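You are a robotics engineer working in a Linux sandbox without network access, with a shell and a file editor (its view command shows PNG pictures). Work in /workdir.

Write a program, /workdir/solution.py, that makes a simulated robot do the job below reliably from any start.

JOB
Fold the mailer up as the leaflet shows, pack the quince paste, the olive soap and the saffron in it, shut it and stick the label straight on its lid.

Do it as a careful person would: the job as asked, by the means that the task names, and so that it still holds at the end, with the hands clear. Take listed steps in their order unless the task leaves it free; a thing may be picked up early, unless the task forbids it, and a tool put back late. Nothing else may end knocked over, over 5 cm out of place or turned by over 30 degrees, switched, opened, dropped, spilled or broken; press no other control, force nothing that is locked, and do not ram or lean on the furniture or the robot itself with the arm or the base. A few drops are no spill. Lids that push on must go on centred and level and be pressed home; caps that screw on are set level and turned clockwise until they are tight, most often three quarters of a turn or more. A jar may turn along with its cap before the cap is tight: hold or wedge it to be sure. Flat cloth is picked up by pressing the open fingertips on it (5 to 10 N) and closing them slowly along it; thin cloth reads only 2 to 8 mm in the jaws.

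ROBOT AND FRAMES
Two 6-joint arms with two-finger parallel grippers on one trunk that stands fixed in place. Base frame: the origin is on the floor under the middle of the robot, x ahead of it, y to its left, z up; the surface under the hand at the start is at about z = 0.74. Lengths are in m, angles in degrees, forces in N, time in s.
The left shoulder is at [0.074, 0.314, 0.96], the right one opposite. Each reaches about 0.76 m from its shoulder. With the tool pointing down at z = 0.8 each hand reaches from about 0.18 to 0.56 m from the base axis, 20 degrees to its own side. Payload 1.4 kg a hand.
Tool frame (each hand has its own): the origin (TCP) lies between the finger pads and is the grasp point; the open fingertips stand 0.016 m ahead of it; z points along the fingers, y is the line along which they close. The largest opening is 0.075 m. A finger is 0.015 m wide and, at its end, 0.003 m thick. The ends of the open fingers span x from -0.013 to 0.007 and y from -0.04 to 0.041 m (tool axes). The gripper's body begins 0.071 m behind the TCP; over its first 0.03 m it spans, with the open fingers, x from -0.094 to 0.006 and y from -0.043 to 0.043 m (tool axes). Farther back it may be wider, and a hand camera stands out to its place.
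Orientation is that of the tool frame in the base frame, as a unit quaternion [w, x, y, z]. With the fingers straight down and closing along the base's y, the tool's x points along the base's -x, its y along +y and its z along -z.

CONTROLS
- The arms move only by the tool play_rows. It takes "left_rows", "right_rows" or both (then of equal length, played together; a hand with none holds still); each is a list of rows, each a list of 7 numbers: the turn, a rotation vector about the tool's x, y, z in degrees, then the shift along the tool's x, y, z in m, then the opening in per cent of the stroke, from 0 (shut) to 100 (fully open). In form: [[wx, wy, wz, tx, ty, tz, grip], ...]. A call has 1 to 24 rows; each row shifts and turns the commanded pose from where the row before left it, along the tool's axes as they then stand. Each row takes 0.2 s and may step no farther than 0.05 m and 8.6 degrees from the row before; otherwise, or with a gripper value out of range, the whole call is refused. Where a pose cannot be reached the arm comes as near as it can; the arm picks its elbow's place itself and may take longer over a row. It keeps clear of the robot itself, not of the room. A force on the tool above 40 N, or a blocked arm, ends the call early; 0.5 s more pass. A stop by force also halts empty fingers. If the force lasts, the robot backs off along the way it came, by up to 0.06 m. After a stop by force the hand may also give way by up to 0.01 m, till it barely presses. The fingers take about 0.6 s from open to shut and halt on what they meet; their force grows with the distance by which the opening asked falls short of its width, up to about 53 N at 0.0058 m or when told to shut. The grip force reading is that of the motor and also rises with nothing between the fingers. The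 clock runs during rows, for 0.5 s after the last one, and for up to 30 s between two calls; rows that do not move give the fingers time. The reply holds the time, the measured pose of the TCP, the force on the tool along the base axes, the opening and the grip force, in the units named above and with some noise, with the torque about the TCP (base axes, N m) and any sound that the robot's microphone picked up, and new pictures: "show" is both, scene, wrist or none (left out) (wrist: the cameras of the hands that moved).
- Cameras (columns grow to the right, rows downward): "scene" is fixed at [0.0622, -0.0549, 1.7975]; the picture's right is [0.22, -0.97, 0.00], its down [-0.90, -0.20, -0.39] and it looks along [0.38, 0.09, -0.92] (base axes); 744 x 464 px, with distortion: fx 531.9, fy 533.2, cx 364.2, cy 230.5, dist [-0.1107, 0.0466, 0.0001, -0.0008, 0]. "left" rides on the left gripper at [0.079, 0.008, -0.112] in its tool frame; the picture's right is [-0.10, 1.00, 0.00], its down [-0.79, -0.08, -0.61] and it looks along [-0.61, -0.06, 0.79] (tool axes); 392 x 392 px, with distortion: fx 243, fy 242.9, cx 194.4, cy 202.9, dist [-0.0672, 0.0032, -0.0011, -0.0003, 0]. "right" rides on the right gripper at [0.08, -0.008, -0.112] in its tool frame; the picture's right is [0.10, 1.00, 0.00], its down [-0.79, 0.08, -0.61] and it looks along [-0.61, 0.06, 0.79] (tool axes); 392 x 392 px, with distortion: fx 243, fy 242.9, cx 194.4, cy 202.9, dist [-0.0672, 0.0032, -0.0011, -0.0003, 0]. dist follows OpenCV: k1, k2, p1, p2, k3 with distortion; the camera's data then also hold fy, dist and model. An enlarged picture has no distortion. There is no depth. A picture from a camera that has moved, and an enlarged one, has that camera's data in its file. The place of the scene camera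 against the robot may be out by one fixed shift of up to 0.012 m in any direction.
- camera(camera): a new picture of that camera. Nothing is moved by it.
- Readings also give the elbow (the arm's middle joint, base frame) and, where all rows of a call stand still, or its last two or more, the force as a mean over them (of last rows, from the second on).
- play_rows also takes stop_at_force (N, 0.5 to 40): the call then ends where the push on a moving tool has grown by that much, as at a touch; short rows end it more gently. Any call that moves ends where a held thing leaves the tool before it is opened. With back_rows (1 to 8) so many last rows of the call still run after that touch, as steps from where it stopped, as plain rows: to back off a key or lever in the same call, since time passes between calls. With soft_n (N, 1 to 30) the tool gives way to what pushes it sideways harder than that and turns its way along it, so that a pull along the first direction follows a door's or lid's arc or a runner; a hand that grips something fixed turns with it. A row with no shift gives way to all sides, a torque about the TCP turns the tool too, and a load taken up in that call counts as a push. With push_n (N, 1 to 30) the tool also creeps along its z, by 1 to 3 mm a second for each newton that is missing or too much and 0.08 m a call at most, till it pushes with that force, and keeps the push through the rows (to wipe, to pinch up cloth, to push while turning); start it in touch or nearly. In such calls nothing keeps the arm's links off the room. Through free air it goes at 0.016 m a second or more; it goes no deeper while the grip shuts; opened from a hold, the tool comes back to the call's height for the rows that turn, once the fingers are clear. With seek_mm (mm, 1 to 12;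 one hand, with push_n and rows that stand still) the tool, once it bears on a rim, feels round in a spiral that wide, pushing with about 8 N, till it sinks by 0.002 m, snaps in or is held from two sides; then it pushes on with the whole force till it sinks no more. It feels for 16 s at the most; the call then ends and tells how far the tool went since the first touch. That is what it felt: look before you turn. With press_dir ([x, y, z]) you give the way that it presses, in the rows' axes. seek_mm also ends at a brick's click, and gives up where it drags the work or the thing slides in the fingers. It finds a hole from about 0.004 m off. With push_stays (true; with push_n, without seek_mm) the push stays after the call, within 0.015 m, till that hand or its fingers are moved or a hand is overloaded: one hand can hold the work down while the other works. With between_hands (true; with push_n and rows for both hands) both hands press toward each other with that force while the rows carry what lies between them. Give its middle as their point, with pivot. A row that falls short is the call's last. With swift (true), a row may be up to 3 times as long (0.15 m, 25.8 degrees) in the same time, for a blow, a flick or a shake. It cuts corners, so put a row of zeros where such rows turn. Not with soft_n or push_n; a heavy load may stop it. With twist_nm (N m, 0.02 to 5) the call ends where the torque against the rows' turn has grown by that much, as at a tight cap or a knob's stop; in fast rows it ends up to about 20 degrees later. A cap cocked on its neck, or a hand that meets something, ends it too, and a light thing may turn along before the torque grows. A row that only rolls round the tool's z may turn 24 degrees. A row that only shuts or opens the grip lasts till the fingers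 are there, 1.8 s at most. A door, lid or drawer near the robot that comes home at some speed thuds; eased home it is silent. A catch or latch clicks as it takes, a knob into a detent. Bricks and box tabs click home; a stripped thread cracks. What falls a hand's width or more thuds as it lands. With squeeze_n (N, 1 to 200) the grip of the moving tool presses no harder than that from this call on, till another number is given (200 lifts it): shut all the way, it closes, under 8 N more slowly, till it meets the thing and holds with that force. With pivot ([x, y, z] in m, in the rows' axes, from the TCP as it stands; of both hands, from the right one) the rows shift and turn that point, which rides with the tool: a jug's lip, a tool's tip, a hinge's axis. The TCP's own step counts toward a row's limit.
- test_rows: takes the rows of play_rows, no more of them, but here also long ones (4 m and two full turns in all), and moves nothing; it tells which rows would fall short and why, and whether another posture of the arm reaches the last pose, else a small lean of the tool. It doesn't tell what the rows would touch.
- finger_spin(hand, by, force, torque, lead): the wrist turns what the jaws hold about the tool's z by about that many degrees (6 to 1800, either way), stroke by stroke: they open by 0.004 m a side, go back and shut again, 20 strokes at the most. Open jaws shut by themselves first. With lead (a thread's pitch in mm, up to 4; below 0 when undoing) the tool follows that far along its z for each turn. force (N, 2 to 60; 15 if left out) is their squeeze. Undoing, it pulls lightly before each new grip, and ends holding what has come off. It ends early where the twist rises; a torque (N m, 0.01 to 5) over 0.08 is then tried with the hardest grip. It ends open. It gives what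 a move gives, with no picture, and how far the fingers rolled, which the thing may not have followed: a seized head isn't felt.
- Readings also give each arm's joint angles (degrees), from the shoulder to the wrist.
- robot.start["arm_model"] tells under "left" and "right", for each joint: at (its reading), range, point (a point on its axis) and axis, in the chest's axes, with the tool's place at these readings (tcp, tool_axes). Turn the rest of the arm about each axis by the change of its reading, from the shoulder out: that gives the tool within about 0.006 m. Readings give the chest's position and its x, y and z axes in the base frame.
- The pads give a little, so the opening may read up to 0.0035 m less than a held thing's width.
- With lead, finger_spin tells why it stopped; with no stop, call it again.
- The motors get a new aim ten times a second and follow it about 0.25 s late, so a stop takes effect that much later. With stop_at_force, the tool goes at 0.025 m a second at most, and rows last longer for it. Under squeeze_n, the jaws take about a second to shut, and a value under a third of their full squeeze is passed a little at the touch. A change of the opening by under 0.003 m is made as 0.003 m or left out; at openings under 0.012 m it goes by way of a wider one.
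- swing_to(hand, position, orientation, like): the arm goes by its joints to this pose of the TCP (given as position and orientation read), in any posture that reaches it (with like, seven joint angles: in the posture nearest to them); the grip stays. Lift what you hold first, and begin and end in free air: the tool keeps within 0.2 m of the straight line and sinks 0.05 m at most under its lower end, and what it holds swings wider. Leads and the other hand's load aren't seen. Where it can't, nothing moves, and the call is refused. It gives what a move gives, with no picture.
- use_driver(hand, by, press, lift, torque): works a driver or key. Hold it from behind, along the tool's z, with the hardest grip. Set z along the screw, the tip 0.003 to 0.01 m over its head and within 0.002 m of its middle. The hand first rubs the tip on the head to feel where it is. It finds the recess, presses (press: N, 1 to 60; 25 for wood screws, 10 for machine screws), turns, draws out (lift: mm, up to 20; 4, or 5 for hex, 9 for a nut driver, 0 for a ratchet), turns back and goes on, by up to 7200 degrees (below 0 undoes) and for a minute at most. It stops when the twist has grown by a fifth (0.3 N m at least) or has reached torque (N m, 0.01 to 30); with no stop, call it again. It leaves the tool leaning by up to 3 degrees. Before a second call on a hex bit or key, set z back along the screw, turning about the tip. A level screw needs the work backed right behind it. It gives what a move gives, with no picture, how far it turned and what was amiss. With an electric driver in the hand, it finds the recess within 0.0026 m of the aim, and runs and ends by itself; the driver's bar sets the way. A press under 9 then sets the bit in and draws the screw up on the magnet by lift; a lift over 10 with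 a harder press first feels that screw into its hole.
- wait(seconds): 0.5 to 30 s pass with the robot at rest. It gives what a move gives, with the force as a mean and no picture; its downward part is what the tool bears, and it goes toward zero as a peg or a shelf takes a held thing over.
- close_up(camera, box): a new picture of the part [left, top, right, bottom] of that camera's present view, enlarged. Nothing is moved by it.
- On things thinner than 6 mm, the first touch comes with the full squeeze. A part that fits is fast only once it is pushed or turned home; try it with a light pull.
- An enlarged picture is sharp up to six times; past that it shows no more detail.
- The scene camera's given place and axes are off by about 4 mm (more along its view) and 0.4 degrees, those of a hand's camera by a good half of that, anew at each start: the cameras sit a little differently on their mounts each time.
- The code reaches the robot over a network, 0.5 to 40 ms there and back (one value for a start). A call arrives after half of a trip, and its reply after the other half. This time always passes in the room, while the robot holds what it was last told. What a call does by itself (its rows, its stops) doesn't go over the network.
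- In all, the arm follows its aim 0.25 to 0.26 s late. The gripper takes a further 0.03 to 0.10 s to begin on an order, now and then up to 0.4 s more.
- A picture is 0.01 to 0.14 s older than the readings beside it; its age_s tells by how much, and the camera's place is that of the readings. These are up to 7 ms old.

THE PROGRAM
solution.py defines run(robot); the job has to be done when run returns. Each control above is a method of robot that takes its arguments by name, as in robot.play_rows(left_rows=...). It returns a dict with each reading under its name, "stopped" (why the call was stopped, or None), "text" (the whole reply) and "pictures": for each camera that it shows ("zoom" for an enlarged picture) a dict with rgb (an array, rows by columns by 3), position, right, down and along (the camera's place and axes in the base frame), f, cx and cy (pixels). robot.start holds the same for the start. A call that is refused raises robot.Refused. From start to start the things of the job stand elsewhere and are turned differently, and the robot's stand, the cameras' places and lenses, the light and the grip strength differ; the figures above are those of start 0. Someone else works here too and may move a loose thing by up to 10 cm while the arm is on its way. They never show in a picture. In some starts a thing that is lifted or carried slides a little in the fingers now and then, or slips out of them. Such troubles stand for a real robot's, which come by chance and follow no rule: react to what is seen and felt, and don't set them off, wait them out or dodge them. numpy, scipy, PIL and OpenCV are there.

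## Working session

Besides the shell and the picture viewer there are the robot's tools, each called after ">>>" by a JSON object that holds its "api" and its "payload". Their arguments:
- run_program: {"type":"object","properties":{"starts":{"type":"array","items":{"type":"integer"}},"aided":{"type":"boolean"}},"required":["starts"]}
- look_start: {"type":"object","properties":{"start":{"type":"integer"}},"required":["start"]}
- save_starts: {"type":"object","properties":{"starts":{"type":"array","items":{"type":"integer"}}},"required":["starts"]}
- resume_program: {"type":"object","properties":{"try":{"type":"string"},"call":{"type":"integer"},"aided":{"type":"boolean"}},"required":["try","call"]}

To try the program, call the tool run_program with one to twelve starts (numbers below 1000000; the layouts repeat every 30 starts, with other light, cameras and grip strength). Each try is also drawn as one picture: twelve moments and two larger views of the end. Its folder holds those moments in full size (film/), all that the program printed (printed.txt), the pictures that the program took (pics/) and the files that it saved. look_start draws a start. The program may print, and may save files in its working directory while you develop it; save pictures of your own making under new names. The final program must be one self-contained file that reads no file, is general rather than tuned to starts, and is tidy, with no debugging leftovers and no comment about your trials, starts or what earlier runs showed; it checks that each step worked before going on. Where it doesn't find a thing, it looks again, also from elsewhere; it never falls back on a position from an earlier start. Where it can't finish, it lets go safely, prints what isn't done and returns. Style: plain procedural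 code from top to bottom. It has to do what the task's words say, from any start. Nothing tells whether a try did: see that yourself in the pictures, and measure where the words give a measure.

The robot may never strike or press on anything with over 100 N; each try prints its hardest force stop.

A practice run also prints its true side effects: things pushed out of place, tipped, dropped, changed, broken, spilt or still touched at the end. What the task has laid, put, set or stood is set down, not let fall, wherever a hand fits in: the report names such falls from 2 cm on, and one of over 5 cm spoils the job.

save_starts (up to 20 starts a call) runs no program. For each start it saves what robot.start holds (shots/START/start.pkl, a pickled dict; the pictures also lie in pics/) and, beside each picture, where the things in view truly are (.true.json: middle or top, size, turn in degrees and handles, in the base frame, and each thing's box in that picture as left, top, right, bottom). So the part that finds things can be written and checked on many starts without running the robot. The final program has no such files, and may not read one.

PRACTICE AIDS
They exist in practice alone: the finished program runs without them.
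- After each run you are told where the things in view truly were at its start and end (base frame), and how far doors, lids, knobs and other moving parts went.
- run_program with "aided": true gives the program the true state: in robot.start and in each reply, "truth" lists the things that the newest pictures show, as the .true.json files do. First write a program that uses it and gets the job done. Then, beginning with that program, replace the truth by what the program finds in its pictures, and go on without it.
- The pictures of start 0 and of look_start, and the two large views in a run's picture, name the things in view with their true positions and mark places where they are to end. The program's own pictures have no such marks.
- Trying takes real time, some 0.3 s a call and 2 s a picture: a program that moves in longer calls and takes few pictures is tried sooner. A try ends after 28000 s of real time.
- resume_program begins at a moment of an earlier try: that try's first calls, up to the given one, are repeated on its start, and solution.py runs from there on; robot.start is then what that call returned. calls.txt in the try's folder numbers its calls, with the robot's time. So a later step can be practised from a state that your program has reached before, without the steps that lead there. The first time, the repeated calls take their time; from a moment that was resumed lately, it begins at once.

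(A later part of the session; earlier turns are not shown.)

>>> {"api": "run_program", "payload": {"starts": [34,39,40,50,51,52,53,54,55,56,57,59], "aided": true}}

```text
start 34: the program ran to its end; ended at 1066 s after 997 calls; force stops 0; side effects: none; picture: runs/098_start34/film.png
truly, at the start (base frame, m): mailer middle [0.353, 0.155, 0.741], turned -87.0 degrees; quince paste middle [0.457, 0.592, 0.749], turned 134.0 degrees; mailer inside top [0.357, 0.155, 0.743], turned -87.0 degrees; olive soap middle [0.686, 0.49, 0.749], turned -177.0 degrees; saffron middle [0.422, -0.214, 0.748], turned -7.0 degrees; label middle [0.507, -0.228, 0.815], turned -84.0 degrees; mailer right front ear middle [0.275, 0.036, 0.741], turned to -0.0 degrees (shut 90.0, open 0.0); mailer right inner wall middle [0.365, -0.042, 0.741], turned to 0.0 degrees (shut 90.0, open 0.0); mailer right wall top middle [0.362, -0.007, 0.741], turned to 0.0 degrees (shut 90.0, open 0.0); mailer right outer wall middle [0.36, 0.029, 0.741], turned to -0.0 degrees (shut 90.0, open 0.0); mailer front wall middle [0.267, 0.15, 0.741], turned to -0.0 degrees (shut 90.0, open 0.0); mailer right back ear middle [0.445, 0.047, 0.741], turned to 0.0 degrees (shut 90.0, open 0.0); mailer back wall middle [0.439, 0.16, 0.741], turned to -0.0 degrees (shut 90.0, open 0.0); mailer right lid wing middle [0.53, 0.06, 0.741], turned to 0.0 degrees (shut 90.0, open 0.0); mailer left inner wall middle [0.341, 0.352, 0.741], turned to 0.0 degrees (shut 90.0, open 0.0); mailer left front ear middle [0.261, 0.264, 0.741], turned to -0.0 degrees (shut 90.0, open 0.0)
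truly, at the end (base frame, m): mailer middle [0.405, 0.098, 0.741], turned -88.0 degrees; label middle [0.403, 0.074, 0.806], turned -88.0 degrees; mailer left wall top middle [0.402, 0.188, 0.807], turned to 81.3 degrees (shut 90.0, open 0.0); mailer left front ear middle [0.371, 0.187, 0.773], turned to 89.5 degrees (shut 90.0, open 0.0); mailer left outer wall middle [0.402, 0.191, 0.774], turned to 89.6 degrees (shut 90.0, open 0.0); mailer left inner wall middle [0.402, 0.184, 0.776], turned to 98.0 degrees (shut 90.0, open 0.0); mailer left lid wing middle [0.404, 0.176, 0.781], turned to 99.5 degrees (shut 90.0, open 0.0)
truly, parts that move: mailer right front ear turns from 90 (shut) to 0 (open) degrees: -0 at the start, -29.2 to 142.3 on the way, 89.5 at the end; mailer right inner wall turns from 90 (shut) to 0 (open) degrees: 0 at the start, 0 to 109.1 on the way, 99.9 at the end; mailer right wall top turns from 90 (shut) to 0 (open) degrees: 0 at the start, 0 to 87.4 on the way, 79.3 at the end; mailer right outer wall turns from 90 (shut) to 0 (open) degrees: -0 at the start, -0 to 90.4 on the way, 89.7 at the end; mailer front wall turns from 90 (shut) to 0 (open) degrees: -0 at the start, -0 to 147.5 on the way, 89.3 at the end; mailer right back ear turns from 90 (shut) to 0 (open) degrees: 0 at the start, -37.5 to 143.7 on the way, 89.5 at the end; mailer back wall turns from 90 (shut) to 0 (open) degrees: -0 at the start, -0 to 149.4 on the way, 91 at the end; mailer right lid wing turns from 90 (shut) to 0 (open) degrees: 0 at the start, 0 to 172 on the way, 96.1 at the end

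start 39: the program ran to its end; ended at 1100 s after 1052 calls; force stops 0; side effects: none; picture: runs/098_start39/film.png
truly, at the start (base frame, m): mailer middle [0.316, 0.094, 0.741], turned -98.0 degrees; quince paste middle [0.295, 0.392, 0.749], turned 115.0 degrees; mailer inside top [0.32, 0.093, 0.743], turned -98.0 degrees; olive soap middle [0.528, 0.373, 0.749], turned -94.0 degrees; saffron middle [0.366, -0.193, 0.748], turned 154.0 degrees; label middle [0.496, -0.203, 0.815], turned -109.0 degrees; mailer right wall top middle [0.295, -0.067, 0.741], turned to 0.0 degrees (shut 90.0, open 0.0); mailer right inner wall middle [0.29, -0.102, 0.741], turned to 0.0 degrees (shut 90.0, open 0.0); mailer right outer wall middle [0.3, -0.031, 0.741], turned to -0.0 degrees (shut 90.0, open 0.0); mailer left inner wall middle [0.342, 0.289, 0.741], turned to 0.0 degrees (shut 90.0, open 0.0); mailer left wall top middle [0.338, 0.254, 0.741], turned to 0.0 degrees (shut 90.0, open 0.0); mailer right front ear middle [0.217, -0.008, 0.741], turned to -0.0 degrees (shut 90.0, open 0.0); mailer left outer wall middle [0.333, 0.219, 0.741], turned to -0.0 degrees (shut 90.0, open 0.0); mailer right back ear middle [0.386, -0.03, 0.741], turned to 0.0 degrees (shut 90.0, open 0.0); mailer left back ear middle [0.416, 0.195, 0.741], turned to 0.0 degrees (shut 90.0, open 0.0); mailer left front ear middle [0.247, 0.218, 0.741], turned to -0.0 degrees (shut 90.0, open 0.0)
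truly, at the end (base frame, m): mailer middle [0.411, 0.113, 0.741], turned -89.0 degrees; label middle [0.409, 0.093, 0.806], turned -89.0 degrees; mailer left wall top middle [0.409, 0.203, 0.807], turned to 81.4 degrees (shut 90.0, open 0.0); mailer left front ear middle [0.379, 0.203, 0.773], turned to 89.5 degrees (shut 90.0, open 0.0); mailer left outer wall middle [0.409, 0.207, 0.774], turned to 89.6 degrees (shut 90.0, open 0.0); mailer left inner wall middle [0.409, 0.2, 0.776], turned to 97.9 degrees (shut 90.0, open 0.0); mailer left lid wing middle [0.411, 0.191, 0.781], turned to 99.3 degrees (shut 90.0, open 0.0)
truly, parts that move: mailer right wall top turns from 90 (shut) to 0 (open) degrees: 0 at the start, 0 to 91.3 on the way, 80.5 at the end; mailer right inner wall turns from 90 (shut) to 0 (open) degrees: 0 at the start, 0 to 110 on the way, 98.8 at the end; mailer right outer wall turns from 90 (shut) to 0 (open) degrees: -0 at the start, -0 to 90.4 on the way, 89.6 at the end; mailer left inner wall turns from 90 (shut) to 0 (open) degrees: 0 at the start, 0 to 110.5 on the way, 97.9 at the end; mailer left wall top turns from 90 (shut) to 0 (open) degrees: 0 at the start, 0 to 99 on the way, 81.4 at the end; mailer right front ear turns from 90 (shut) to 0 (open) degrees: -0 at the start, -27.9 to 142.2 on the way, 89.5 at the end; mailer left outer wall turns from 90 (shut) to 0 (open) degrees: -0 at the start, -0 to 90.4 on the way, 89.6 at the end; mailer right back ear turns from 90 (shut) to 0 (open) degrees: 0 at the start, -57.1 to 139.3 on the way, 89.5 at the end

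start 40: the program ran to its end; ended at 1029 s after 957 calls; force stops 0; side effects: none; picture: runs/098_start40/film.png
truly, at the start (base frame, m): mailer middle [0.517, 0.128, 0.741], turned 13.0 degrees; quince paste middle [0.433, 0.536, 0.749], turned 103.0 degrees; mailer inside top [0.516, 0.132, 0.743], turned 13.0 degrees; olive soap middle [0.586, 0.528, 0.749], turned -175.0 degrees; saffron middle [0.407, -0.254, 0.748], turned -112.0 degrees; label middle [0.505, -0.18, 0.815], turned -90.0 degrees; mailer left inner wall middle [0.325, 0.085, 0.741], turned to 0.0 degrees (shut 90.0, open 0.0); mailer left wall top middle [0.359, 0.092, 0.741], turned to 0.0 degrees (shut 90.0, open 0.0); mailer left front ear middle [0.425, 0.02, 0.741], turned to -0.0 degrees (shut 90.0, open 0.0); mailer left lid wing middle [0.376, 0.272, 0.741], turned to 0.0 degrees (shut 90.0, open 0.0); mailer left outer wall middle [0.394, 0.1, 0.741], turned to -0.0 degrees (shut 90.0, open 0.0); mailer left back ear middle [0.387, 0.186, 0.741], turned to 0.0 degrees (shut 90.0, open 0.0); mailer lid middle [0.479, 0.295, 0.741], turned to -0.0 degrees (shut 90.0, open 0.0); mailer tuck flap middle [0.461, 0.374, 0.741], turned to -0.0 degrees (shut 90.0, open 0.0); mailer back wall middle [0.498, 0.213, 0.741], turned to -0.0 degrees (shut 90.0, open 0.0); mailer front wall middle [0.536, 0.044, 0.741], turned to 0.0 degrees (shut 90.0, open 0.0)
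truly, at the end (base frame, m): mailer middle [0.407, 0.102, 0.741], turned -89.0 degrees; label middle [0.407, 0.082, 0.806], turned -89.0 degrees; mailer left wall top middle [0.405, 0.192, 0.807], turned to 81.2 degrees (shut 90.0, open 0.0); mailer left front ear middle [0.375, 0.192, 0.773], turned to 89.5 degrees (shut 90.0, open 0.0); mailer left outer wall middle [0.405, 0.196, 0.774], turned to 89.6 degrees (shut 90.0, open 0.0); mailer left inner wall middle [0.405, 0.189, 0.776], turned to 98.1 degrees (shut 90.0, open 0.0); mailer left lid wing middle [0.407, 0.18, 0.781], turned to 99.6 degrees (shut 90.0, open 0.0)
truly, parts that move: mailer left inner wall turns from 90 (shut) to 0 (open) degrees: 0 at the start, 0 to 109.6 on the way, 98.1 at the end; mailer left wall top turns from 90 (shut) to 0 (open) degrees: 0 at the start, 0 to 99.1 on the way, 81.2 at the end; mailer left front ear turns from 90 (shut) to 0 (open) degrees: -0 at the start, -71.8 to 145 on the way, 89.5 at the end; mailer left lid wing turns from 90 (shut) to 0 (open) degrees: 0 at the start, -0.7 to 172 on the way, 99.6 at the end; mailer left outer wall turns from 90 (shut) to 0 (open) degrees: -0 at the start, -0 to 90.4 on the way, 89.6 at the end; mailer left back ear turns from 90 (shut) to 0 (open) degrees: 0 at the start, -67.3 to 158.8 on the way, 89.5 at the end; mailer lid turns from 90 (shut) to 0 (open) degrees: -0 at the start, -27.4 to 91.5 on the way, 91.5 at the end; mailer tuck flap turns from 90 (shut) to 0 (open) degrees: -0 at the start, -0 to 115.1 on the way, 88.1 at the end

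start 50: the program ran to its end; ended at 1039 s after 977 calls; force stops 0; side effects: none; picture: runs/098_start50/film.png
truly, at the start (base frame, m): mailer middle [0.425, 0.083, 0.741], turned -74.0 degrees; quince paste middle [0.514, 0.508, 0.749], turned 19.0 degrees; mailer inside top [0.429, 0.084, 0.743], turned -74.0 degrees; olive soap middle [0.65, 0.37, 0.749], turned 179.0 degrees; saffron middle [0.448, -0.226, 0.748], turned 137.0 degrees; label middle [0.552, -0.162, 0.815], turned -125.0 degrees; mailer left inner wall middle [0.37, 0.273, 0.741], turned to 0.0 degrees (shut 90.0, open 0.0); mailer left wall top middle [0.38, 0.239, 0.741], turned to 0.0 degrees (shut 90.0, open 0.0); mailer left front ear middle [0.312, 0.169, 0.741], turned to -0.0 degrees (shut 90.0, open 0.0); mailer left outer wall middle [0.39, 0.204, 0.741], turned to -0.0 degrees (shut 90.0, open 0.0); mailer left back ear middle [0.475, 0.216, 0.741], turned to 0.0 degrees (shut 90.0, open 0.0); mailer front wall middle [0.342, 0.059, 0.741], turned to -0.0 degrees (shut 90.0, open 0.0); mailer back wall middle [0.508, 0.108, 0.741], turned to -0.0 degrees (shut 90.0, open 0.0); mailer left lid wing middle [0.56, 0.233, 0.741], turned to 0.0 degrees (shut 90.0, open 0.0); mailer right front ear middle [0.375, -0.05, 0.741], turned to -0.0 degrees (shut 90.0, open 0.0); mailer lid middle [0.59, 0.131, 0.741], turned to -0.0 degrees (shut 90.0, open 0.0)
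truly, at the end (base frame, m): mailer middle [0.399, 0.101, 0.741], turned -85.0 degrees; label middle [0.402, 0.076, 0.806], turned -85.0 degrees; mailer left wall top middle [0.391, 0.19, 0.807], turned to 78.3 degrees (shut 90.0, open 0.0); mailer left front ear middle [0.361, 0.188, 0.773], turned to 89.5 degrees (shut 90.0, open 0.0); mailer left outer wall middle [0.391, 0.194, 0.774], turned to 89.7 degrees (shut 90.0, open 0.0); mailer left inner wall middle [0.391, 0.187, 0.776], turned to 100.9 degrees (shut 90.0, open 0.0); mailer left lid wing middle [0.394, 0.178, 0.781], turned to 99.4 degrees (shut 90.0, open 0.0)
truly, parts that move: mailer left inner wall turns from 90 (shut) to 0 (open) degrees: 0 at the start, 0 to 110.5 on the way, 100.9 at the end; mailer left wall top turns from 90 (shut) to 0 (open) degrees: 0 at the start, 0 to 99 on the way, 78.3 at the end; mailer left front ear turns from 90 (shut) to 0 (open) degrees: -0 at the start, -37.5 to 142.9 on the way, 89.5 at the end; mailer left outer wall turns from 90 (shut) to 0 (open) degrees: -0 at the start, -5.4 to 90.4 on the way, 89.7 at the end; mailer left back ear turns from 90 (shut) to 0 (open) degrees: 0 at the start, -70.7 to 162.2 on the way, 89.5 at the end; mailer front wall turns from 90 (shut) to 0 (open) degrees: -0 at the start, -0 to 149.6 on the way, 89.3 at the end; mailer back wall turns from 90 (shut) to 0 (open) degrees: -0 at the start, -0.1 to 158.9 on the way, 91 at the end; mailer left lid wing turns from 90 (shut) to 0 (open) degrees: 0 at the start, -0.6 to 172 on the way, 99.4 at the end

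start 51: the program ran to its end; ended at 1081 s after 1031 calls; force stops 0; side effects: none; picture: runs/098_start51/film.png
truly, at the start (base frame, m): mailer middle [0.407, 0.077, 0.741], turned -107.0 degrees; quince paste middle [0.584, 0.261, 0.749], turned -57.0 degrees; mailer inside top [0.411, 0.076, 0.743], turned -107.0 degrees; olive soap middle [0.437, 0.372, 0.749], turned -78.0 degrees; saffron middle [0.356, -0.282, 0.748], turned 75.0 degrees; label middle [0.602, -0.193, 0.815], turned -57.0 degrees; mailer left front ear middle [0.358, 0.211, 0.741], turned to -0.0 degrees (shut 90.0, open 0.0); mailer front wall middle [0.324, 0.102, 0.741], turned to 0.0 degrees (shut 90.0, open 0.0); mailer left outer wall middle [0.443, 0.198, 0.741], turned to -0.0 degrees (shut 90.0, open 0.0); mailer left wall top middle [0.453, 0.232, 0.741], turned to 0.0 degrees (shut 90.0, open 0.0); mailer right inner wall middle [0.351, -0.112, 0.741], turned to 0.0 degrees (shut 90.0, open 0.0); mailer right wall top middle [0.361, -0.078, 0.741], turned to 0.0 degrees (shut 90.0, open 0.0); mailer left inner wall middle [0.463, 0.266, 0.741], turned to 0.0 degrees (shut 90.0, open 0.0); mailer right outer wall middle [0.371, -0.044, 0.741], turned to -0.0 degrees (shut 90.0, open 0.0); mailer right front ear middle [0.293, -0.008, 0.741], turned to -0.0 degrees (shut 90.0, open 0.0); mailer left back ear middle [0.521, 0.162, 0.741], turned to 0.0 degrees (shut 90.0, open 0.0)
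truly, at the end (base frame, m): mailer middle [0.412, 0.107, 0.741], turned -88.0 degrees; label middle [0.415, 0.083, 0.806], turned -89.0 degrees; mailer left wall top middle [0.409, 0.197, 0.807], turned to 80.5 degrees (shut 90.0, open 0.0); mailer left outer wall middle [0.409, 0.2, 0.774], turned to 89.6 degrees (shut 90.0, open 0.0); mailer left inner wall middle [0.41, 0.193, 0.776], turned to 98.8 degrees (shut 90.0, open 0.0); mailer left lid wing middle [0.411, 0.185, 0.781], turned to 99.5 degrees (shut 90.0, open 0.0)
truly, parts that move: mailer left front ear turns from 90 (shut) to 0 (open) degrees: -0 at the start, -35.7 to 143.8 on the way, 89.5 at the end; mailer front wall turns from 90 (shut) to 0 (open) degrees: 0 at the start, 0 to 149.1 on the way, 89.3 at the end; mailer left outer wall turns from 90 (shut) to 0 (open) degrees: -0 at the start, -0 to 90.4 on the way, 89.6 at the end; mailer left wall top turns from 90 (shut) to 0 (open) degrees: 0 at the start, 0 to 99.1 on the way, 80.5 at the end; mailer right inner wall turns from 90 (shut) to 0 (open) degrees: 0 at the start, 0 to 111.4 on the way, 98.8 at the end; mailer right wall top turns from 90 (shut) to 0 (open) degrees: 0 at the start, 0 to 98.8 on the way, 80.5 at the end; mailer left inner wall turns from 90 (shut) to 0 (open) degrees: 0 at the start, 0 to 101.7 on the way, 98.8 at the end; mailer right outer wall turns from 90 (shut) to 0 (open) degrees: -0 at the start, -0 to 90.4 on the way, 89.6 at the end

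start 52: the program ran to its end; ended at 1134 s after 1089 calls; force stops 0; side effects: none; picture: runs/098_start52/film.png
truly, at the start (base frame, m): mailer middle [0.474, 0.163, 0.741], turned 141.0 degrees; quince paste middle [0.41, 0.432, 0.749], turned 112.0 degrees; mailer inside top [0.471, 0.16, 0.743], turned 141.0 degrees; olive soap middle [0.524, 0.504, 0.749], turned 166.0 degrees; saffron middle [0.47, -0.162, 0.748], turned -166.0 degrees; label middle [0.617, -0.183, 0.815], turned -106.0 degrees; mailer right inner wall middle [0.32, 0.286, 0.741], turned to -0.0 degrees (shut 90.0, open 0.0); mailer right wall top middle [0.347, 0.264, 0.741], turned to -0.0 degrees (shut 90.0, open 0.0); mailer right outer wall middle [0.375, 0.242, 0.741], turned to -0.0 degrees (shut 90.0, open 0.0); mailer right back ear middle [0.332, 0.168, 0.741], turned to 0.0 degrees (shut 90.0, open 0.0); mailer right front ear middle [0.438, 0.3, 0.741], turned to -0.0 degrees (shut 90.0, open 0.0); mailer right lid wing middle [0.284, 0.095, 0.741], turned to -0.0 degrees (shut 90.0, open 0.0); mailer back wall middle [0.419, 0.095, 0.741], turned to -0.0 degrees (shut 90.0, open 0.0); mailer front wall middle [0.527, 0.23, 0.741], turned to 0.0 degrees (shut 90.0, open 0.0); mailer lid middle [0.366, 0.029, 0.741], turned to -0.0 degrees (shut 90.0, open 0.0); mailer tuck flap middle [0.316, -0.034, 0.741], turned to -0.0 degrees (shut 90.0, open 0.0)
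truly, at the end (base frame, m): mailer middle [0.415, 0.104, 0.741], turned -89.0 degrees; label middle [0.415, 0.082, 0.806], turned -89.0 degrees; mailer left wall top middle [0.413, 0.194, 0.807], turned to 81.0 degrees (shut 90.0, open 0.0); mailer left front ear middle [0.383, 0.193, 0.773], turned to 89.5 degrees (shut 90.0, open 0.0); mailer left outer wall middle [0.413, 0.197, 0.774], turned to 89.6 degrees (shut 90.0, open 0.0); mailer left inner wall middle [0.413, 0.19, 0.776], turned to 98.3 degrees (shut 90.0, open 0.0); mailer left lid wing middle [0.415, 0.182, 0.781], turned to 99.3 degrees (shut 90.0, open 0.0)
truly, parts that move: mailer right inner wall turns from 90 (shut) to 0 (open) degrees: -0 at the start, -0 to 106.8 on the way, 98.4 at the end; mailer right wall top turns from 90 (shut) to 0 (open) degrees: -0 at the start, -0 to 98.9 on the way, 80.9 at the end; mailer right outer wall turns from 90 (shut) to 0 (open) degrees: -0 at the start, -0 to 90.4 on the way, 89.6 at the end; mailer right back ear turns from 90 (shut) to 0 (open) degrees: 0 at the start, -70.2 to 147.7 on the way, 89.5 at the end; mailer right front ear turns from 90 (shut) to 0 (open) degrees: -0 at the start, -69.6 to 145.1 on the way, 89.5 at the end; mailer right lid wing turns from 90 (shut) to 0 (open) degrees: -0 at the start, -0 to 172 on the way, 95 at the end; mailer back wall turns from 90 (shut) to 0 (open) degrees: -0 at the start, -0 to 158.7 on the way, 91 at the end; mailer front wall turns from 90 (shut) to 0 (open) degrees: 0 at the start, 0 to 158.7 on the way, 89.3 at the end

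start 53: the program ran to its end; ended at 481 s after 425 calls; force stops 0; side effects: none; picture: runs/098_start53/film.png
truly, at the start (base frame, m): mailer middle [0.469, 0.085, 0.741], turned 78.0 degrees; quince paste middle [0.363, 0.496, 0.749], turned -158.0 degrees; olive soap middle [0.329, 0.377, 0.749], turned -135.0 degrees; saffron middle [0.3, -0.177, 0.748], turned -117.0 degrees; label middle [0.508, -0.225, 0.815], turned -81.0 degrees; mailer right lid wing middle [0.323, 0.224, 0.741], turned to 0.0 degrees (shut 90.0, open 0.0); mailer right back ear middle [0.41, 0.214, 0.741], turned to 0.0 degrees (shut 90.0, open 0.0); mailer lid middle [0.301, 0.12, 0.741], turned to -0.0 degrees (shut 90.0, open 0.0); mailer back wall middle [0.384, 0.103, 0.741], turned to -0.0 degrees (shut 90.0, open 0.0); mailer left lid wing middle [0.28, 0.016, 0.741], turned to 0.0 degrees (shut 90.0, open 0.0); mailer tuck flap middle [0.222, 0.137, 0.741], turned to -0.0 degrees (shut 90.0, open 0.0); mailer left back ear middle [0.362, -0.009, 0.741], turned to 0.0 degrees (shut 90.0, open 0.0); mailer right outer wall middle [0.495, 0.208, 0.741], turned to -0.0 degrees (shut 90.0, open 0.0); mailer right wall top middle [0.503, 0.243, 0.741], turned to 0.0 degrees (shut 90.0, open 0.0); mailer right inner wall middle [0.51, 0.277, 0.741], turned to 0.0 degrees (shut 90.0, open 0.0); mailer left wall top middle [0.436, -0.074, 0.741], turned to 0.0 degrees (shut 90.0, open 0.0)
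truly, at the end (base frame, m): mailer middle [0.415, 0.087, 0.741], turned 10.0 degrees; quince paste middle [0.363, 0.496, 0.749], turned -158.0 degrees; mailer inside top [0.414, 0.091, 0.743], turned 10.0 degrees; olive soap middle [0.473, 0.486, 0.749], turned -155.0 degrees; saffron middle [0.386, -0.22, 0.748], turned -164.0 degrees; label middle [0.508, -0.225, 0.815], turned -81.0 degrees; mailer tuck flap middle [0.383, 0.274, 0.885], turned to 18.4 degrees (shut 90.0, open 0.0); mailer left lid wing middle [0.287, 0.206, 0.823], turned to 0.1 degrees (shut 90.0, open 0.0); mailer lid middle [0.392, 0.224, 0.823], turned to 0.3 degrees (shut 90.0, open 0.0); mailer right lid wing middle [0.496, 0.242, 0.823], turned to 0.0 degrees (shut 90.0, open 0.0); mailer left back ear middle [0.29, 0.143, 0.763], turned to 0.1 degrees (shut 90.0, open 0.0); mailer back wall middle [0.402, 0.164, 0.764], turned to 43.9 degrees (shut 90.0, open 0.0)
truly, parts that move: mailer right lid wing turns from 90 (shut) to 0 (open) degrees: 0 at the start, 0 to 0 on the way, 0 at the end; mailer right back ear turns from 90 (shut) to 0 (open) degrees: 0 at the start, 0 to 0.1 on the way, 0 at the end; mailer lid turns from 90 (shut) to 0 (open) degrees: -0 at the start, -0.3 to 6.1 on the way, 0.3 at the end; mailer back wall turns from 90 (shut) to 0 (open) degrees: -0 at the start, -0 to 96.3 on the way, 43.9 at the end; mailer left lid wing turns from 90 (shut) to 0 (open) degrees: 0 at the start, 0 to 0.1 on the way, 0.1 at the end; mailer tuck flap turns from 90 (shut) to 0 (open) degrees: -0 at the start, -0 to 56.5 on the way, 18.4 at the end; mailer left back ear turns from 90 (shut) to 0 (open) degrees: 0 at the start, 0 to 0.1 on the way, 0.1 at the end; mailer right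 outer wall turns from 90 (shut) to 0 (open) degrees: -0 at the start, -0 to -0 on the way, 0 at the end

start 54: the program ran to its end; ended at 1104 s after 1074 calls; force stops 0; side effects: none; picture: runs/098_start54/film.png
truly, at the start (base frame, m): mailer middle [0.418, 0.114, 0.741], turned -126.0 degrees; quince paste middle [0.33, 0.292, 0.749], turned -84.0 degrees; mailer inside top [0.421, 0.111, 0.743], turned -126.0 degrees; olive soap middle [0.476, 0.401, 0.749], turned 9.0 degrees; saffron middle [0.333, -0.279, 0.748], turned 58.0 degrees; label middle [0.508, -0.248, 0.815], turned -110.0 degrees; mailer front wall middle [0.348, 0.164, 0.741], turned to 0.0 degrees (shut 90.0, open 0.0); mailer left front ear middle [0.415, 0.256, 0.741], turned to -0.0 degrees (shut 90.0, open 0.0); mailer right inner wall middle [0.303, -0.047, 0.741], turned to 0.0 degrees (shut 90.0, open 0.0); mailer right wall top middle [0.324, -0.018, 0.741], turned to 0.0 degrees (shut 90.0, open 0.0); mailer right outer wall middle [0.345, 0.011, 0.741], turned to -0.0 degrees (shut 90.0, open 0.0); mailer right front ear middle [0.283, 0.071, 0.741], turned to -0.0 degrees (shut 90.0, open 0.0); mailer left outer wall middle [0.491, 0.216, 0.741], turned to -0.0 degrees (shut 90.0, open 0.0); mailer right back ear middle [0.421, -0.029, 0.741], turned to 0.0 degrees (shut 90.0, open 0.0); mailer left wall top middle [0.512, 0.245, 0.741], turned to 0.0 degrees (shut 90.0, open 0.0); mailer left inner wall middle [0.533, 0.274, 0.741], turned to 0.0 degrees (shut 90.0, open 0.0)
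truly, at the end (base frame, m): mailer middle [0.429, 0.097, 0.741], turned -88.0 degrees; label middle [0.426, 0.074, 0.806], turned -88.0 degrees; mailer left wall top middle [0.427, 0.187, 0.807], turned to 81.4 degrees (shut 90.0, open 0.0); mailer left front ear middle [0.396, 0.186, 0.773], turned to 89.5 degrees (shut 90.0, open 0.0); mailer left outer wall middle [0.426, 0.19, 0.774], turned to 89.6 degrees (shut 90.0, open 0.0); mailer left inner wall middle [0.427, 0.183, 0.776], turned to 97.9 degrees (shut 90.0, open 0.0); mailer left lid wing middle [0.428, 0.175, 0.781], turned to 99.4 degrees (shut 90.0, open 0.0); label feeder middle [0.547, -0.262, 0.777], turned -110.0 degrees
truly, parts that move: mailer front wall turns from 90 (shut) to 0 (open) degrees: 0 at the start, 0 to 158.5 on the way, 89.3 at the end; mailer left front ear turns from 90 (shut) to 0 (open) degrees: -0 at the start, -68.3 to 143.8 on the way, 89.5 at the end; mailer right inner wall turns from 90 (shut) to 0 (open) degrees: 0 at the start, 0 to 107.2 on the way, 98.3 at the end; mailer right wall top turns from 90 (shut) to 0 (open) degrees: 0 at the start, 0 to 94.6 on the way, 80.9 at the end; mailer right outer wall turns from 90 (shut) to 0 (open) degrees: -0 at the start, -0 to 90.4 on the way, 89.6 at the end; mailer right front ear turns from 90 (shut) to 0 (open) degrees: -0 at the start, -68.3 to 142.3 on the way, 89.5 at the end; mailer left outer wall turns from 90 (shut) to 0 (open) degrees: -0 at the start, -0 to 90.4 on the way, 89.6 at the end; mailer right back ear turns from 90 (shut) to 0 (open) degrees: 0 at the start, -53.2 to 142 on the way, 89.5 at the end

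start 55: the program ran to its end; ended at 1264 s after 1218 calls; force stops 0; side effects: none; picture: runs/098_start55/film.png
truly, at the start (base frame, m): mailer middle [0.35, 0.047, 0.741], turned -58.0 degrees; quince paste middle [0.22, 0.32, 0.749], turned -96.0 degrees; mailer inside top [0.353, 0.049, 0.743], turned -58.0 degrees; olive soap middle [0.446, 0.321, 0.749], turned 20.0 degrees; saffron middle [0.386, -0.241, 0.748], turned 13.0 degrees; label middle [0.531, -0.228, 0.815], turned -73.0 degrees; mailer right front ear middle [0.338, -0.095, 0.741], turned to -0.0 degrees (shut 90.0, open 0.0); mailer right outer wall middle [0.416, -0.061, 0.741], turned to -0.0 degrees (shut 90.0, open 0.0); mailer front wall middle [0.277, 0.001, 0.741], turned to 0.0 degrees (shut 90.0, open 0.0); mailer right wall top middle [0.435, -0.091, 0.741], turned to 0.0 degrees (shut 90.0, open 0.0); mailer right inner wall middle [0.454, -0.121, 0.741], turned to 0.0 degrees (shut 90.0, open 0.0); mailer left outer wall middle [0.283, 0.154, 0.741], turned to -0.0 degrees (shut 90.0, open 0.0); mailer left wall top middle [0.265, 0.184, 0.741], turned to 0.0 degrees (shut 90.0, open 0.0); mailer left inner wall middle [0.246, 0.214, 0.741], turned to 0.0 degrees (shut 90.0, open 0.0); mailer left back ear middle [0.362, 0.188, 0.741], turned to 0.0 degrees (shut 90.0, open 0.0); mailer right back ear middle [0.482, -0.005, 0.741], turned to 0.0 degrees (shut 90.0, open 0.0)
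truly, at the end (base frame, m): mailer middle [0.426, 0.11, 0.741], turned -90.0 degrees; label middle [0.531, -0.228, 0.815], turned -73.0 degrees; mailer left wall top middle [0.426, 0.2, 0.807], turned to 80.6 degrees (shut 90.0, open 0.0); mailer left outer wall middle [0.426, 0.203, 0.774], turned to 89.6 degrees (shut 90.0, open 0.0); mailer left inner wall middle [0.426, 0.196, 0.776], turned to 98.6 degrees (shut 90.0, open 0.0)
truly, parts that move: mailer right front ear turns from 90 (shut) to 0 (open) degrees: -0 at the start, -59.8 to 139.9 on the way, 89.5 at the end; mailer right outer wall turns from 90 (shut) to 0 (open) degrees: -0 at the start, -0 to 90.4 on the way, 89.6 at the end; mailer front wall turns from 90 (shut) to 0 (open) degrees: 0 at the start, 0 to 155.9 on the way, 89.3 at the end; mailer right wall top turns from 90 (shut) to 0 (open) degrees: 0 at the start, 0 to 97.9 on the way, 80.8 at the end; mailer right inner wall turns from 90 (shut) to 0 (open) degrees: 0 at the start, 0 to 106.7 on the way, 98.5 at the end; mailer left outer wall turns from 90 (shut) to 0 (open) degrees: -0 at the start, -0 to 90.4 on the way, 89.6 at the end; mailer left wall top turns from 90 (shut) to 0 (open) degrees: 0 at the start, 0 to 99.1 on the way, 80.6 at the end; mailer left inner wall turns from 90 (shut) to 0 (open) degrees: 0 at the start, 0 to 106 on the way, 98.6 at the end

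start 56: the program ran to its end; ended at 1136 s after 1072 calls; force stops 0; side effects: none; picture: runs/098_start56/film.png
truly, at the start (base frame, m): mailer middle [0.463, -0.032, 0.741], turned -94.0 degrees; quince paste middle [0.429, 0.3, 0.749], turned -39.0 degrees; mailer inside top [0.467, -0.033, 0.743], turned -94.0 degrees; olive soap middle [0.677, 0.241, 0.749], turned -159.0 degrees; saffron middle [0.582, -0.213, 0.748], turned -109.0 degrees; label middle [0.571, -0.328, 0.815], turned -115.0 degrees; mailer left front ear middle [0.387, 0.088, 0.741], turned to -0.0 degrees (shut 90.0, open 0.0); mailer front wall middle [0.377, -0.026, 0.741], turned to 0.0 degrees (shut 90.0, open 0.0); mailer left outer wall middle [0.472, 0.093, 0.741], turned to -0.0 degrees (shut 90.0, open 0.0); mailer left wall top middle [0.475, 0.129, 0.741], turned to 0.0 degrees (shut 90.0, open 0.0); mailer left inner wall middle [0.478, 0.164, 0.741], turned to 0.0 degrees (shut 90.0, open 0.0); mailer left back ear middle [0.556, 0.075, 0.741], turned to 0.0 degrees (shut 90.0, open 0.0); mailer right front ear middle [0.37, -0.139, 0.741], turned to -0.0 degrees (shut 90.0, open 0.0); mailer right inner wall middle [0.449, -0.229, 0.741], turned to 0.0 degrees (shut 90.0, open 0.0); mailer back wall middle [0.55, -0.039, 0.741], turned to -0.0 degrees (shut 90.0, open 0.0); mailer right outer wall middle [0.454, -0.158, 0.741], turned to -0.0 degrees (shut 90.0, open 0.0)
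truly, at the end (base frame, m): mailer middle [0.39, 0.106, 0.741], turned -91.0 degrees; quince paste middle [0.394, 0.101, 0.752], turned -2.0 degrees; mailer inside top [0.394, 0.106, 0.743], turned -91.0 degrees; olive soap middle [0.393, 0.154, 0.752], turned 175.0 degrees; saffron middle [0.378, -0.205, 0.748], turned -74.0 degrees; label middle [0.571, -0.328, 0.815], turned -115.0 degrees; mailer left wall top middle [0.392, 0.196, 0.807], turned to 81.9 degrees (shut 90.0, open 0.0); mailer left lid wing middle [0.458, 0.211, 0.858], turned to 0.3 degrees (shut 90.0, open 0.0); mailer left outer wall middle [0.392, 0.2, 0.774], turned to 89.6 degrees (shut 90.0, open 0.0); mailer left inner wall middle [0.392, 0.193, 0.776], turned to 97.4 degrees (shut 90.0, open 0.0)
truly, parts that move: mailer left front ear turns from 90 (shut) to 0 (open) degrees: -0 at the start, -52.4 to 144.1 on the way, 89.5 at the end; mailer front wall turns from 90 (shut) to 0 (open) degrees: 0 at the start, 0 to 153.7 on the way, 90.3 at the end; mailer left outer wall turns from 90 (shut) to 0 (open) degrees: -0 at the start, -0.3 to 90.4 on the way, 89.6 at the end; mailer left wall top turns from 90 (shut) to 0 (open) degrees: 0 at the start, 0 to 99 on the way, 81.9 at the end; mailer left inner wall turns from 90 (shut) to 0 (open) degrees: 0 at the start, 0 to 111.5 on the way, 97.4 at the end; mailer left back ear turns from 90 (shut) to 0 (open) degrees: 0 at the start, -73.7 to 168.6 on the way, 89.5 at the end; mailer right front ear turns from 90 (shut) to 0 (open) degrees: -0 at the start, -52.4 to 143.8 on the way, 89.5 at the end; mailer right inner wall turns from 90 (shut) to 0 (open) degrees: 0 at the start, 0 to 107.3 on the way, 98 at the end

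start 57: the program ran to its end; ended at 1010 s after 969 calls; force stops 0; side effects: none; picture: runs/098_start57/film.png
truly, at the start (base frame, m): mailer middle [0.366, 0.163, 0.741], turned 3.0 degrees; quince paste middle [0.342, 0.497, 0.749], turned 130.0 degrees; mailer inside top [0.365, 0.167, 0.743], turned 3.0 degrees; olive soap middle [0.504, 0.484, 0.749], turned -92.0 degrees; saffron middle [0.259, -0.004, 0.748], turned -96.0 degrees; label middle [0.476, -0.173, 0.815], turned -111.0 degrees; mailer left front ear middle [0.257, 0.072, 0.741], turned to -0.0 degrees (shut 90.0, open 0.0); mailer front wall middle [0.37, 0.077, 0.741], turned to 0.0 degrees (shut 90.0, open 0.0); mailer left outer wall middle [0.24, 0.156, 0.741], turned to -0.0 degrees (shut 90.0, open 0.0); mailer left lid wing middle [0.25, 0.328, 0.741], turned to 0.0 degrees (shut 90.0, open 0.0); mailer left back ear middle [0.247, 0.242, 0.741], turned to 0.0 degrees (shut 90.0, open 0.0); mailer left wall top middle [0.204, 0.154, 0.741], turned to -0.0 degrees (shut 90.0, open 0.0); mailer left inner wall middle [0.169, 0.152, 0.741], turned to -0.0 degrees (shut 90.0, open 0.0); mailer lid middle [0.356, 0.334, 0.741], turned to -0.0 degrees (shut 90.0, open 0.0); mailer back wall middle [0.361, 0.25, 0.741], turned to -0.0 degrees (shut 90.0, open 0.0); mailer tuck flap middle [0.351, 0.415, 0.741], turned to -0.0 degrees (shut 90.0, open 0.0)
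truly, at the end (base frame, m): mailer middle [0.419, 0.103, 0.741], turned -86.0 degrees; label middle [0.42, 0.082, 0.806], turned -87.0 degrees; mailer left wall top middle [0.414, 0.193, 0.807], turned to 80.8 degrees (shut 90.0, open 0.0); mailer left front ear middle [0.383, 0.191, 0.773], turned to 89.5 degrees (shut 90.0, open 0.0); mailer left outer wall middle [0.413, 0.196, 0.774], turned to 89.6 degrees (shut 90.0, open 0.0); mailer left inner wall middle [0.414, 0.189, 0.776], turned to 98.4 degrees (shut 90.0, open 0.0); mailer left lid wing middle [0.416, 0.18, 0.781], turned to 101.6 degrees (shut 90.0, open 0.0)
truly, parts that move: mailer left front ear turns from 90 (shut) to 0 (open) degrees: -0 at the start, -43.2 to 144.6 on the way, 89.5 at the end; mailer front wall turns from 90 (shut) to 0 (open) degrees: 0 at the start, 0 to 151.1 on the way, 89.4 at the end; mailer left outer wall turns from 90 (shut) to 0 (open) degrees: -0 at the start, -0 to 90.4 on the way, 89.6 at the end; mailer left lid wing turns from 90 (shut) to 0 (open) degrees: 0 at the start, -0.9 to 172 on the way, 101.6 at the end; mailer left back ear turns from 90 (shut) to 0 (open) degrees: 0 at the start, -69.1 to 167.1 on the way, 89.5 at the end; mailer left wall top turns from 90 (shut) to 0 (open) degrees: -0 at the start, -0 to 98.8 on the way, 80.8 at the end; mailer left inner wall turns from 90 (shut) to 0 (open) degrees: -0 at the start, -0 to 110.1 on the way, 98.4 at the end; mailer lid turns from 90 (shut) to 0 (open) degrees: -0 at the start, -29.2 to 91.5 on the way, 91.5 at the end

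start 59: the program ran to its end; ended at 1043 s after 1017 calls; force stops 0; side effects: none; picture: runs/098_start59/film.png
truly, at the start (base frame, m): mailer middle [0.313, 0.126, 0.741], turned -91.0 degrees; quince paste middle [0.497, 0.338, 0.749], turned 84.0 degrees; mailer inside top [0.317, 0.126, 0.743], turned -91.0 degrees; olive soap middle [0.363, 0.438, 0.749], turned 100.0 degrees; saffron middle [0.359, -0.165, 0.748], turned 60.0 degrees; label middle [0.568, -0.162, 0.815], turned -91.0 degrees; mailer right inner wall middle [0.309, -0.071, 0.741], turned to 0.0 degrees (shut 90.0, open 0.0); mailer right wall top middle [0.31, -0.036, 0.741], turned to 0.0 degrees (shut 90.0, open 0.0); mailer left wall top middle [0.316, 0.288, 0.741], turned to 0.0 degrees (shut 90.0, open 0.0); mailer left inner wall middle [0.317, 0.323, 0.741], turned to 0.0 degrees (shut 90.0, open 0.0); mailer right outer wall middle [0.31, 0.0, 0.741], turned to -0.0 degrees (shut 90.0, open 0.0); mailer left back ear middle [0.401, 0.238, 0.741], turned to 0.0 degrees (shut 90.0, open 0.0); mailer left outer wall middle [0.316, 0.252, 0.741], turned to -0.0 degrees (shut 90.0, open 0.0); mailer right front ear middle [0.226, 0.014, 0.741], turned to -0.0 degrees (shut 90.0, open 0.0); mailer left lid wing middle [0.487, 0.228, 0.741], turned to 0.0 degrees (shut 90.0, open 0.0); mailer right back ear middle [0.396, 0.01, 0.741], turned to 0.0 degrees (shut 90.0, open 0.0)
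truly, at the end (base frame, m): mailer middle [0.398, 0.11, 0.741], turned -88.0 degrees; label middle [0.398, 0.089, 0.806], turned -87.0 degrees; mailer left wall top middle [0.395, 0.2, 0.807], turned to 81.1 degrees (shut 90.0, open 0.0); mailer left front ear middle [0.365, 0.199, 0.773], turned to 89.5 degrees (shut 90.0, open 0.0); mailer left outer wall middle [0.395, 0.203, 0.774], turned to 89.6 degrees (shut 90.0, open 0.0); mailer left inner wall middle [0.395, 0.196, 0.776], turned to 98.2 degrees (shut 90.0, open 0.0); mailer left lid wing middle [0.397, 0.188, 0.781], turned to 98.9 degrees (shut 90.0, open 0.0)
truly, parts that move: mailer right inner wall turns from 90 (shut) to 0 (open) degrees: 0 at the start, 0 to 106.3 on the way, 98.2 at the end; mailer right wall top turns from 90 (shut) to 0 (open) degrees: 0 at the start, 0 to 92.2 on the way, 81.1 at the end; mailer left wall top turns from 90 (shut) to 0 (open) degrees: 0 at the start, 0 to 99.3 on the way, 81.1 at the end; mailer left inner wall turns from 90 (shut) to 0 (open) degrees: 0 at the start, 0 to 103.3 on the way, 98.2 at the end; mailer right outer wall turns from 90 (shut) to 0 (open) degrees: -0 at the start, -0 to 90.4 on the way, 89.6 at the end; mailer left back ear turns from 90 (shut) to 0 (open) degrees: 0 at the start, -72.8 to 156.9 on the way, 89.5 at the end; mailer left outer wall turns from 90 (shut) to 0 (open) degrees: -0 at the start, -0 to 90.4 on the way, 89.6 at the end; mailer right front ear turns from 90 (shut) to 0 (open) degrees: -0 at the start, -32 to 141.8 on the way, 89.5 at the end
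```

```bash
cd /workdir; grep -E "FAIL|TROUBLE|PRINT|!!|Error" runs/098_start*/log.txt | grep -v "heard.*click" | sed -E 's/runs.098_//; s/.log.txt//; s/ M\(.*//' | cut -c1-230
```

```text
start34:  !! 754 set_down:1199   right hand out of reach, approached as far as the arm can: row 1 (row 1: the arm can't take that pose from this posture; short by 0.0 m and 6.0 degrees)
start53:.raise_back() @307-324 TROUBLE left hand would fall short: row 6, 7 (row 6: the arm would meet the other arm; short by 0.013 m and 3.0 degrees; no clear posture reaches the last pose from here; it does with the tool turned
start53:FAIL left hand would fall short: row 6, 7 (row 6: the arm would meet the other arm; short by 0.013 m and 3.0 degrees; no clear posture reaches the last pose from here; it does with the tool turned by [-13.0, 0.0, -8.0] deg
start53:PRINT Trouble: left hand would fall short: row 6, 7 (row 6: the arm would meet the other arm; short by 0.013 m and 3.0 degrees; no clear posture reaches the
start53:  !! 360 raise_back:1464   left hand out of reach, approached as far as the arm can: row 24 (row 24: the arm would meet the other arm; short by 0.004 m and 1.0 degrees)
start53:.raise_back() @348-361 TROUBLE swing_to was refused: it found no way there; nothing moved
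start53:FAIL swing_to was refused: it found no way there; nothing moved ['fold_back_wall:1502', 'raise_back:1464', 'go:462', 'drive:2192', 'drive:441', 'settle:259', 'call:2072', 'call:267'] @361
start53:PRINT Trouble: swing_to was refused: it found no way there; nothing moved.
start53:.raise_back() @385-402 TROUBLE left hand would fall short: row 1 (row 1: the arm would meet the other arm; short by 0.008 m and 3.0 degrees; no clear posture reaches the last pose from here; it does with the tool turned by
start53:FAIL left hand would fall short: row 1 (row 1: the arm would meet the other arm; short by 0.008 m and 3.0 degrees; no clear posture reaches the last pose from here; it does with the tool turned by [-13.0, -1.0, -8.0] degre
start53:PRINT Trouble: left hand would fall short: row 1 (row 1: the arm would meet the other arm; short by 0.008 m and 3.0 degrees; no clear posture reaches the la
start53:TROUBLE gave up []
start55:FAIL the right wing doesn't stay folded ['fold_wings:1812', 'fold:1425'] @982
start55:PRINT Trouble: the right wing doesn't stay folded.
start55:FAIL the lid doesn't stay shut ['shut_lid:1888'] @1114
start55:PRINT Trouble: the lid doesn't stay shut.
start55:.bend_tuck() @1154-1154 TROUBLE the right hand can't reach
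start55:FAIL the right hand can't reach ['shut_lid:1882', 'bend_tuck:1825', 'fly:470', 'by_joints:375'] @1154
start55:PRINT Trouble: the right hand can't reach.
start55:.bend_tuck() @1196-1196 TROUBLE the right hand can't reach
start55:FAIL the right hand can't reach ['shut_lid:1882', 'bend_tuck:1825', 'fly:470', 'by_joints:375'] @1196
start55:PRINT Trouble: the right hand can't reach.
start55:TROUBLE gave up []
start56:.pack(saffron,(0.052, 0.045)) @815-939 TROUBLE no hand gets at the saffron
start56:FAIL no hand gets at the saffron ['pack_cartons:1753', 'pack:1286'] @939
start56:PRINT Trouble: no hand gets at the saffron.
start56:.pack(saffron,(0.052, 0.045)) @984-986 TROUBLE no hand gets at the saffron
start56:FAIL no hand gets at the saffron ['pack_cartons:1753', 'pack:1286'] @986
start56:PRINT Trouble: no hand gets at the saffron.
start56:.pack(saffron,(0.052, 0.045)) @1031-1052 TROUBLE no hand gets at the saffron
start56:FAIL no hand gets at the saffron ['pack_cartons:1753', 'pack:1286'] @1052
start56:PRINT Trouble: no hand gets at the saffron.
start56:TROUBLE gave up []
```

```bash
cd /workdir; grep -E "press_label" runs/098_start*/log.txt | sed -E 's/runs.098_//; s/.log.txt//; s/ (LFE|LBE|RFE|RBE|LO|RO|LT|RT|LI|RI|fr|ba)[-0-9]+//g' | cut -c1-200
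```

```text
start34:.press_label() @976-996 1066s M(414,98,-87.3) t0 mine[0.3,-2.9,-0.2] LW100 li92 RW96 tu88 label[23.9,-2.8,-0.0] z[0.804, 0.808] t3
start39:.press_label() @1031-1051 1100s M(410,101,-88.5) t0 mine[-0.7,-3.4,-0.8] LW99 li92 RW99 tu88 label[20.0,-2.3,0.0] z[0.804, 0.808] t3
start40:.press_label() @936-956 1029s M(405,105,-89.2) t0 mine[-0.0,2.7,0.1] LW100 li92 RW98 tu88 label[20.0,-0.3,-0.0] z[0.804, 0.808] t3
start50:.press_label() @956-976 1039s M(406,105,-85.1) t0 mine[1.1,-2.6,-0.3] LW99 li92 RW99 tu88 label[25.2,0.8,0.0] z[0.804, 0.808] t3
start51:.press_label() @1010-1030 1080s M(413,102,-87.8) t0 mine[0.6,-0.0,-1.0] LW100 li92 RW100 tu88 label[24.1,2.2,-1.0] z[0.804, 0.808] t3
start52:.press_label() @1068-1088 1134s M(407,100,-88.7) t0 mine[-0.1,-0.1,-0.0] LW99 li92 RW95 tu88 label[22.0,-0.4,-0.0] z[0.804, 0.808] t3
start54:.press_label() @1053-1073 1104s M(414,100,-87.4) t0 mine[-0.0,-1.3,-0.6] LW99 li92 RW97 tu88 label[22.9,-3.8,0.0] z[0.804, 0.808] t3
start57:.press_label() @948-968 1010s M(408,101,-86.0) t0 mine[-0.2,-1.0,-0.5] LW102 li92 RW100 tu88 label[21.0,-0.5,-1.0] z[0.804, 0.808] t3
start59:.press_label() @996-1016 1043s M(404,102,-88.1) t0 mine[-0.5,-1.6,0.5] LW99 li92 RW99 tu88 label[21.0,-0.7,1.0] z[0.804, 0.808] t3
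```

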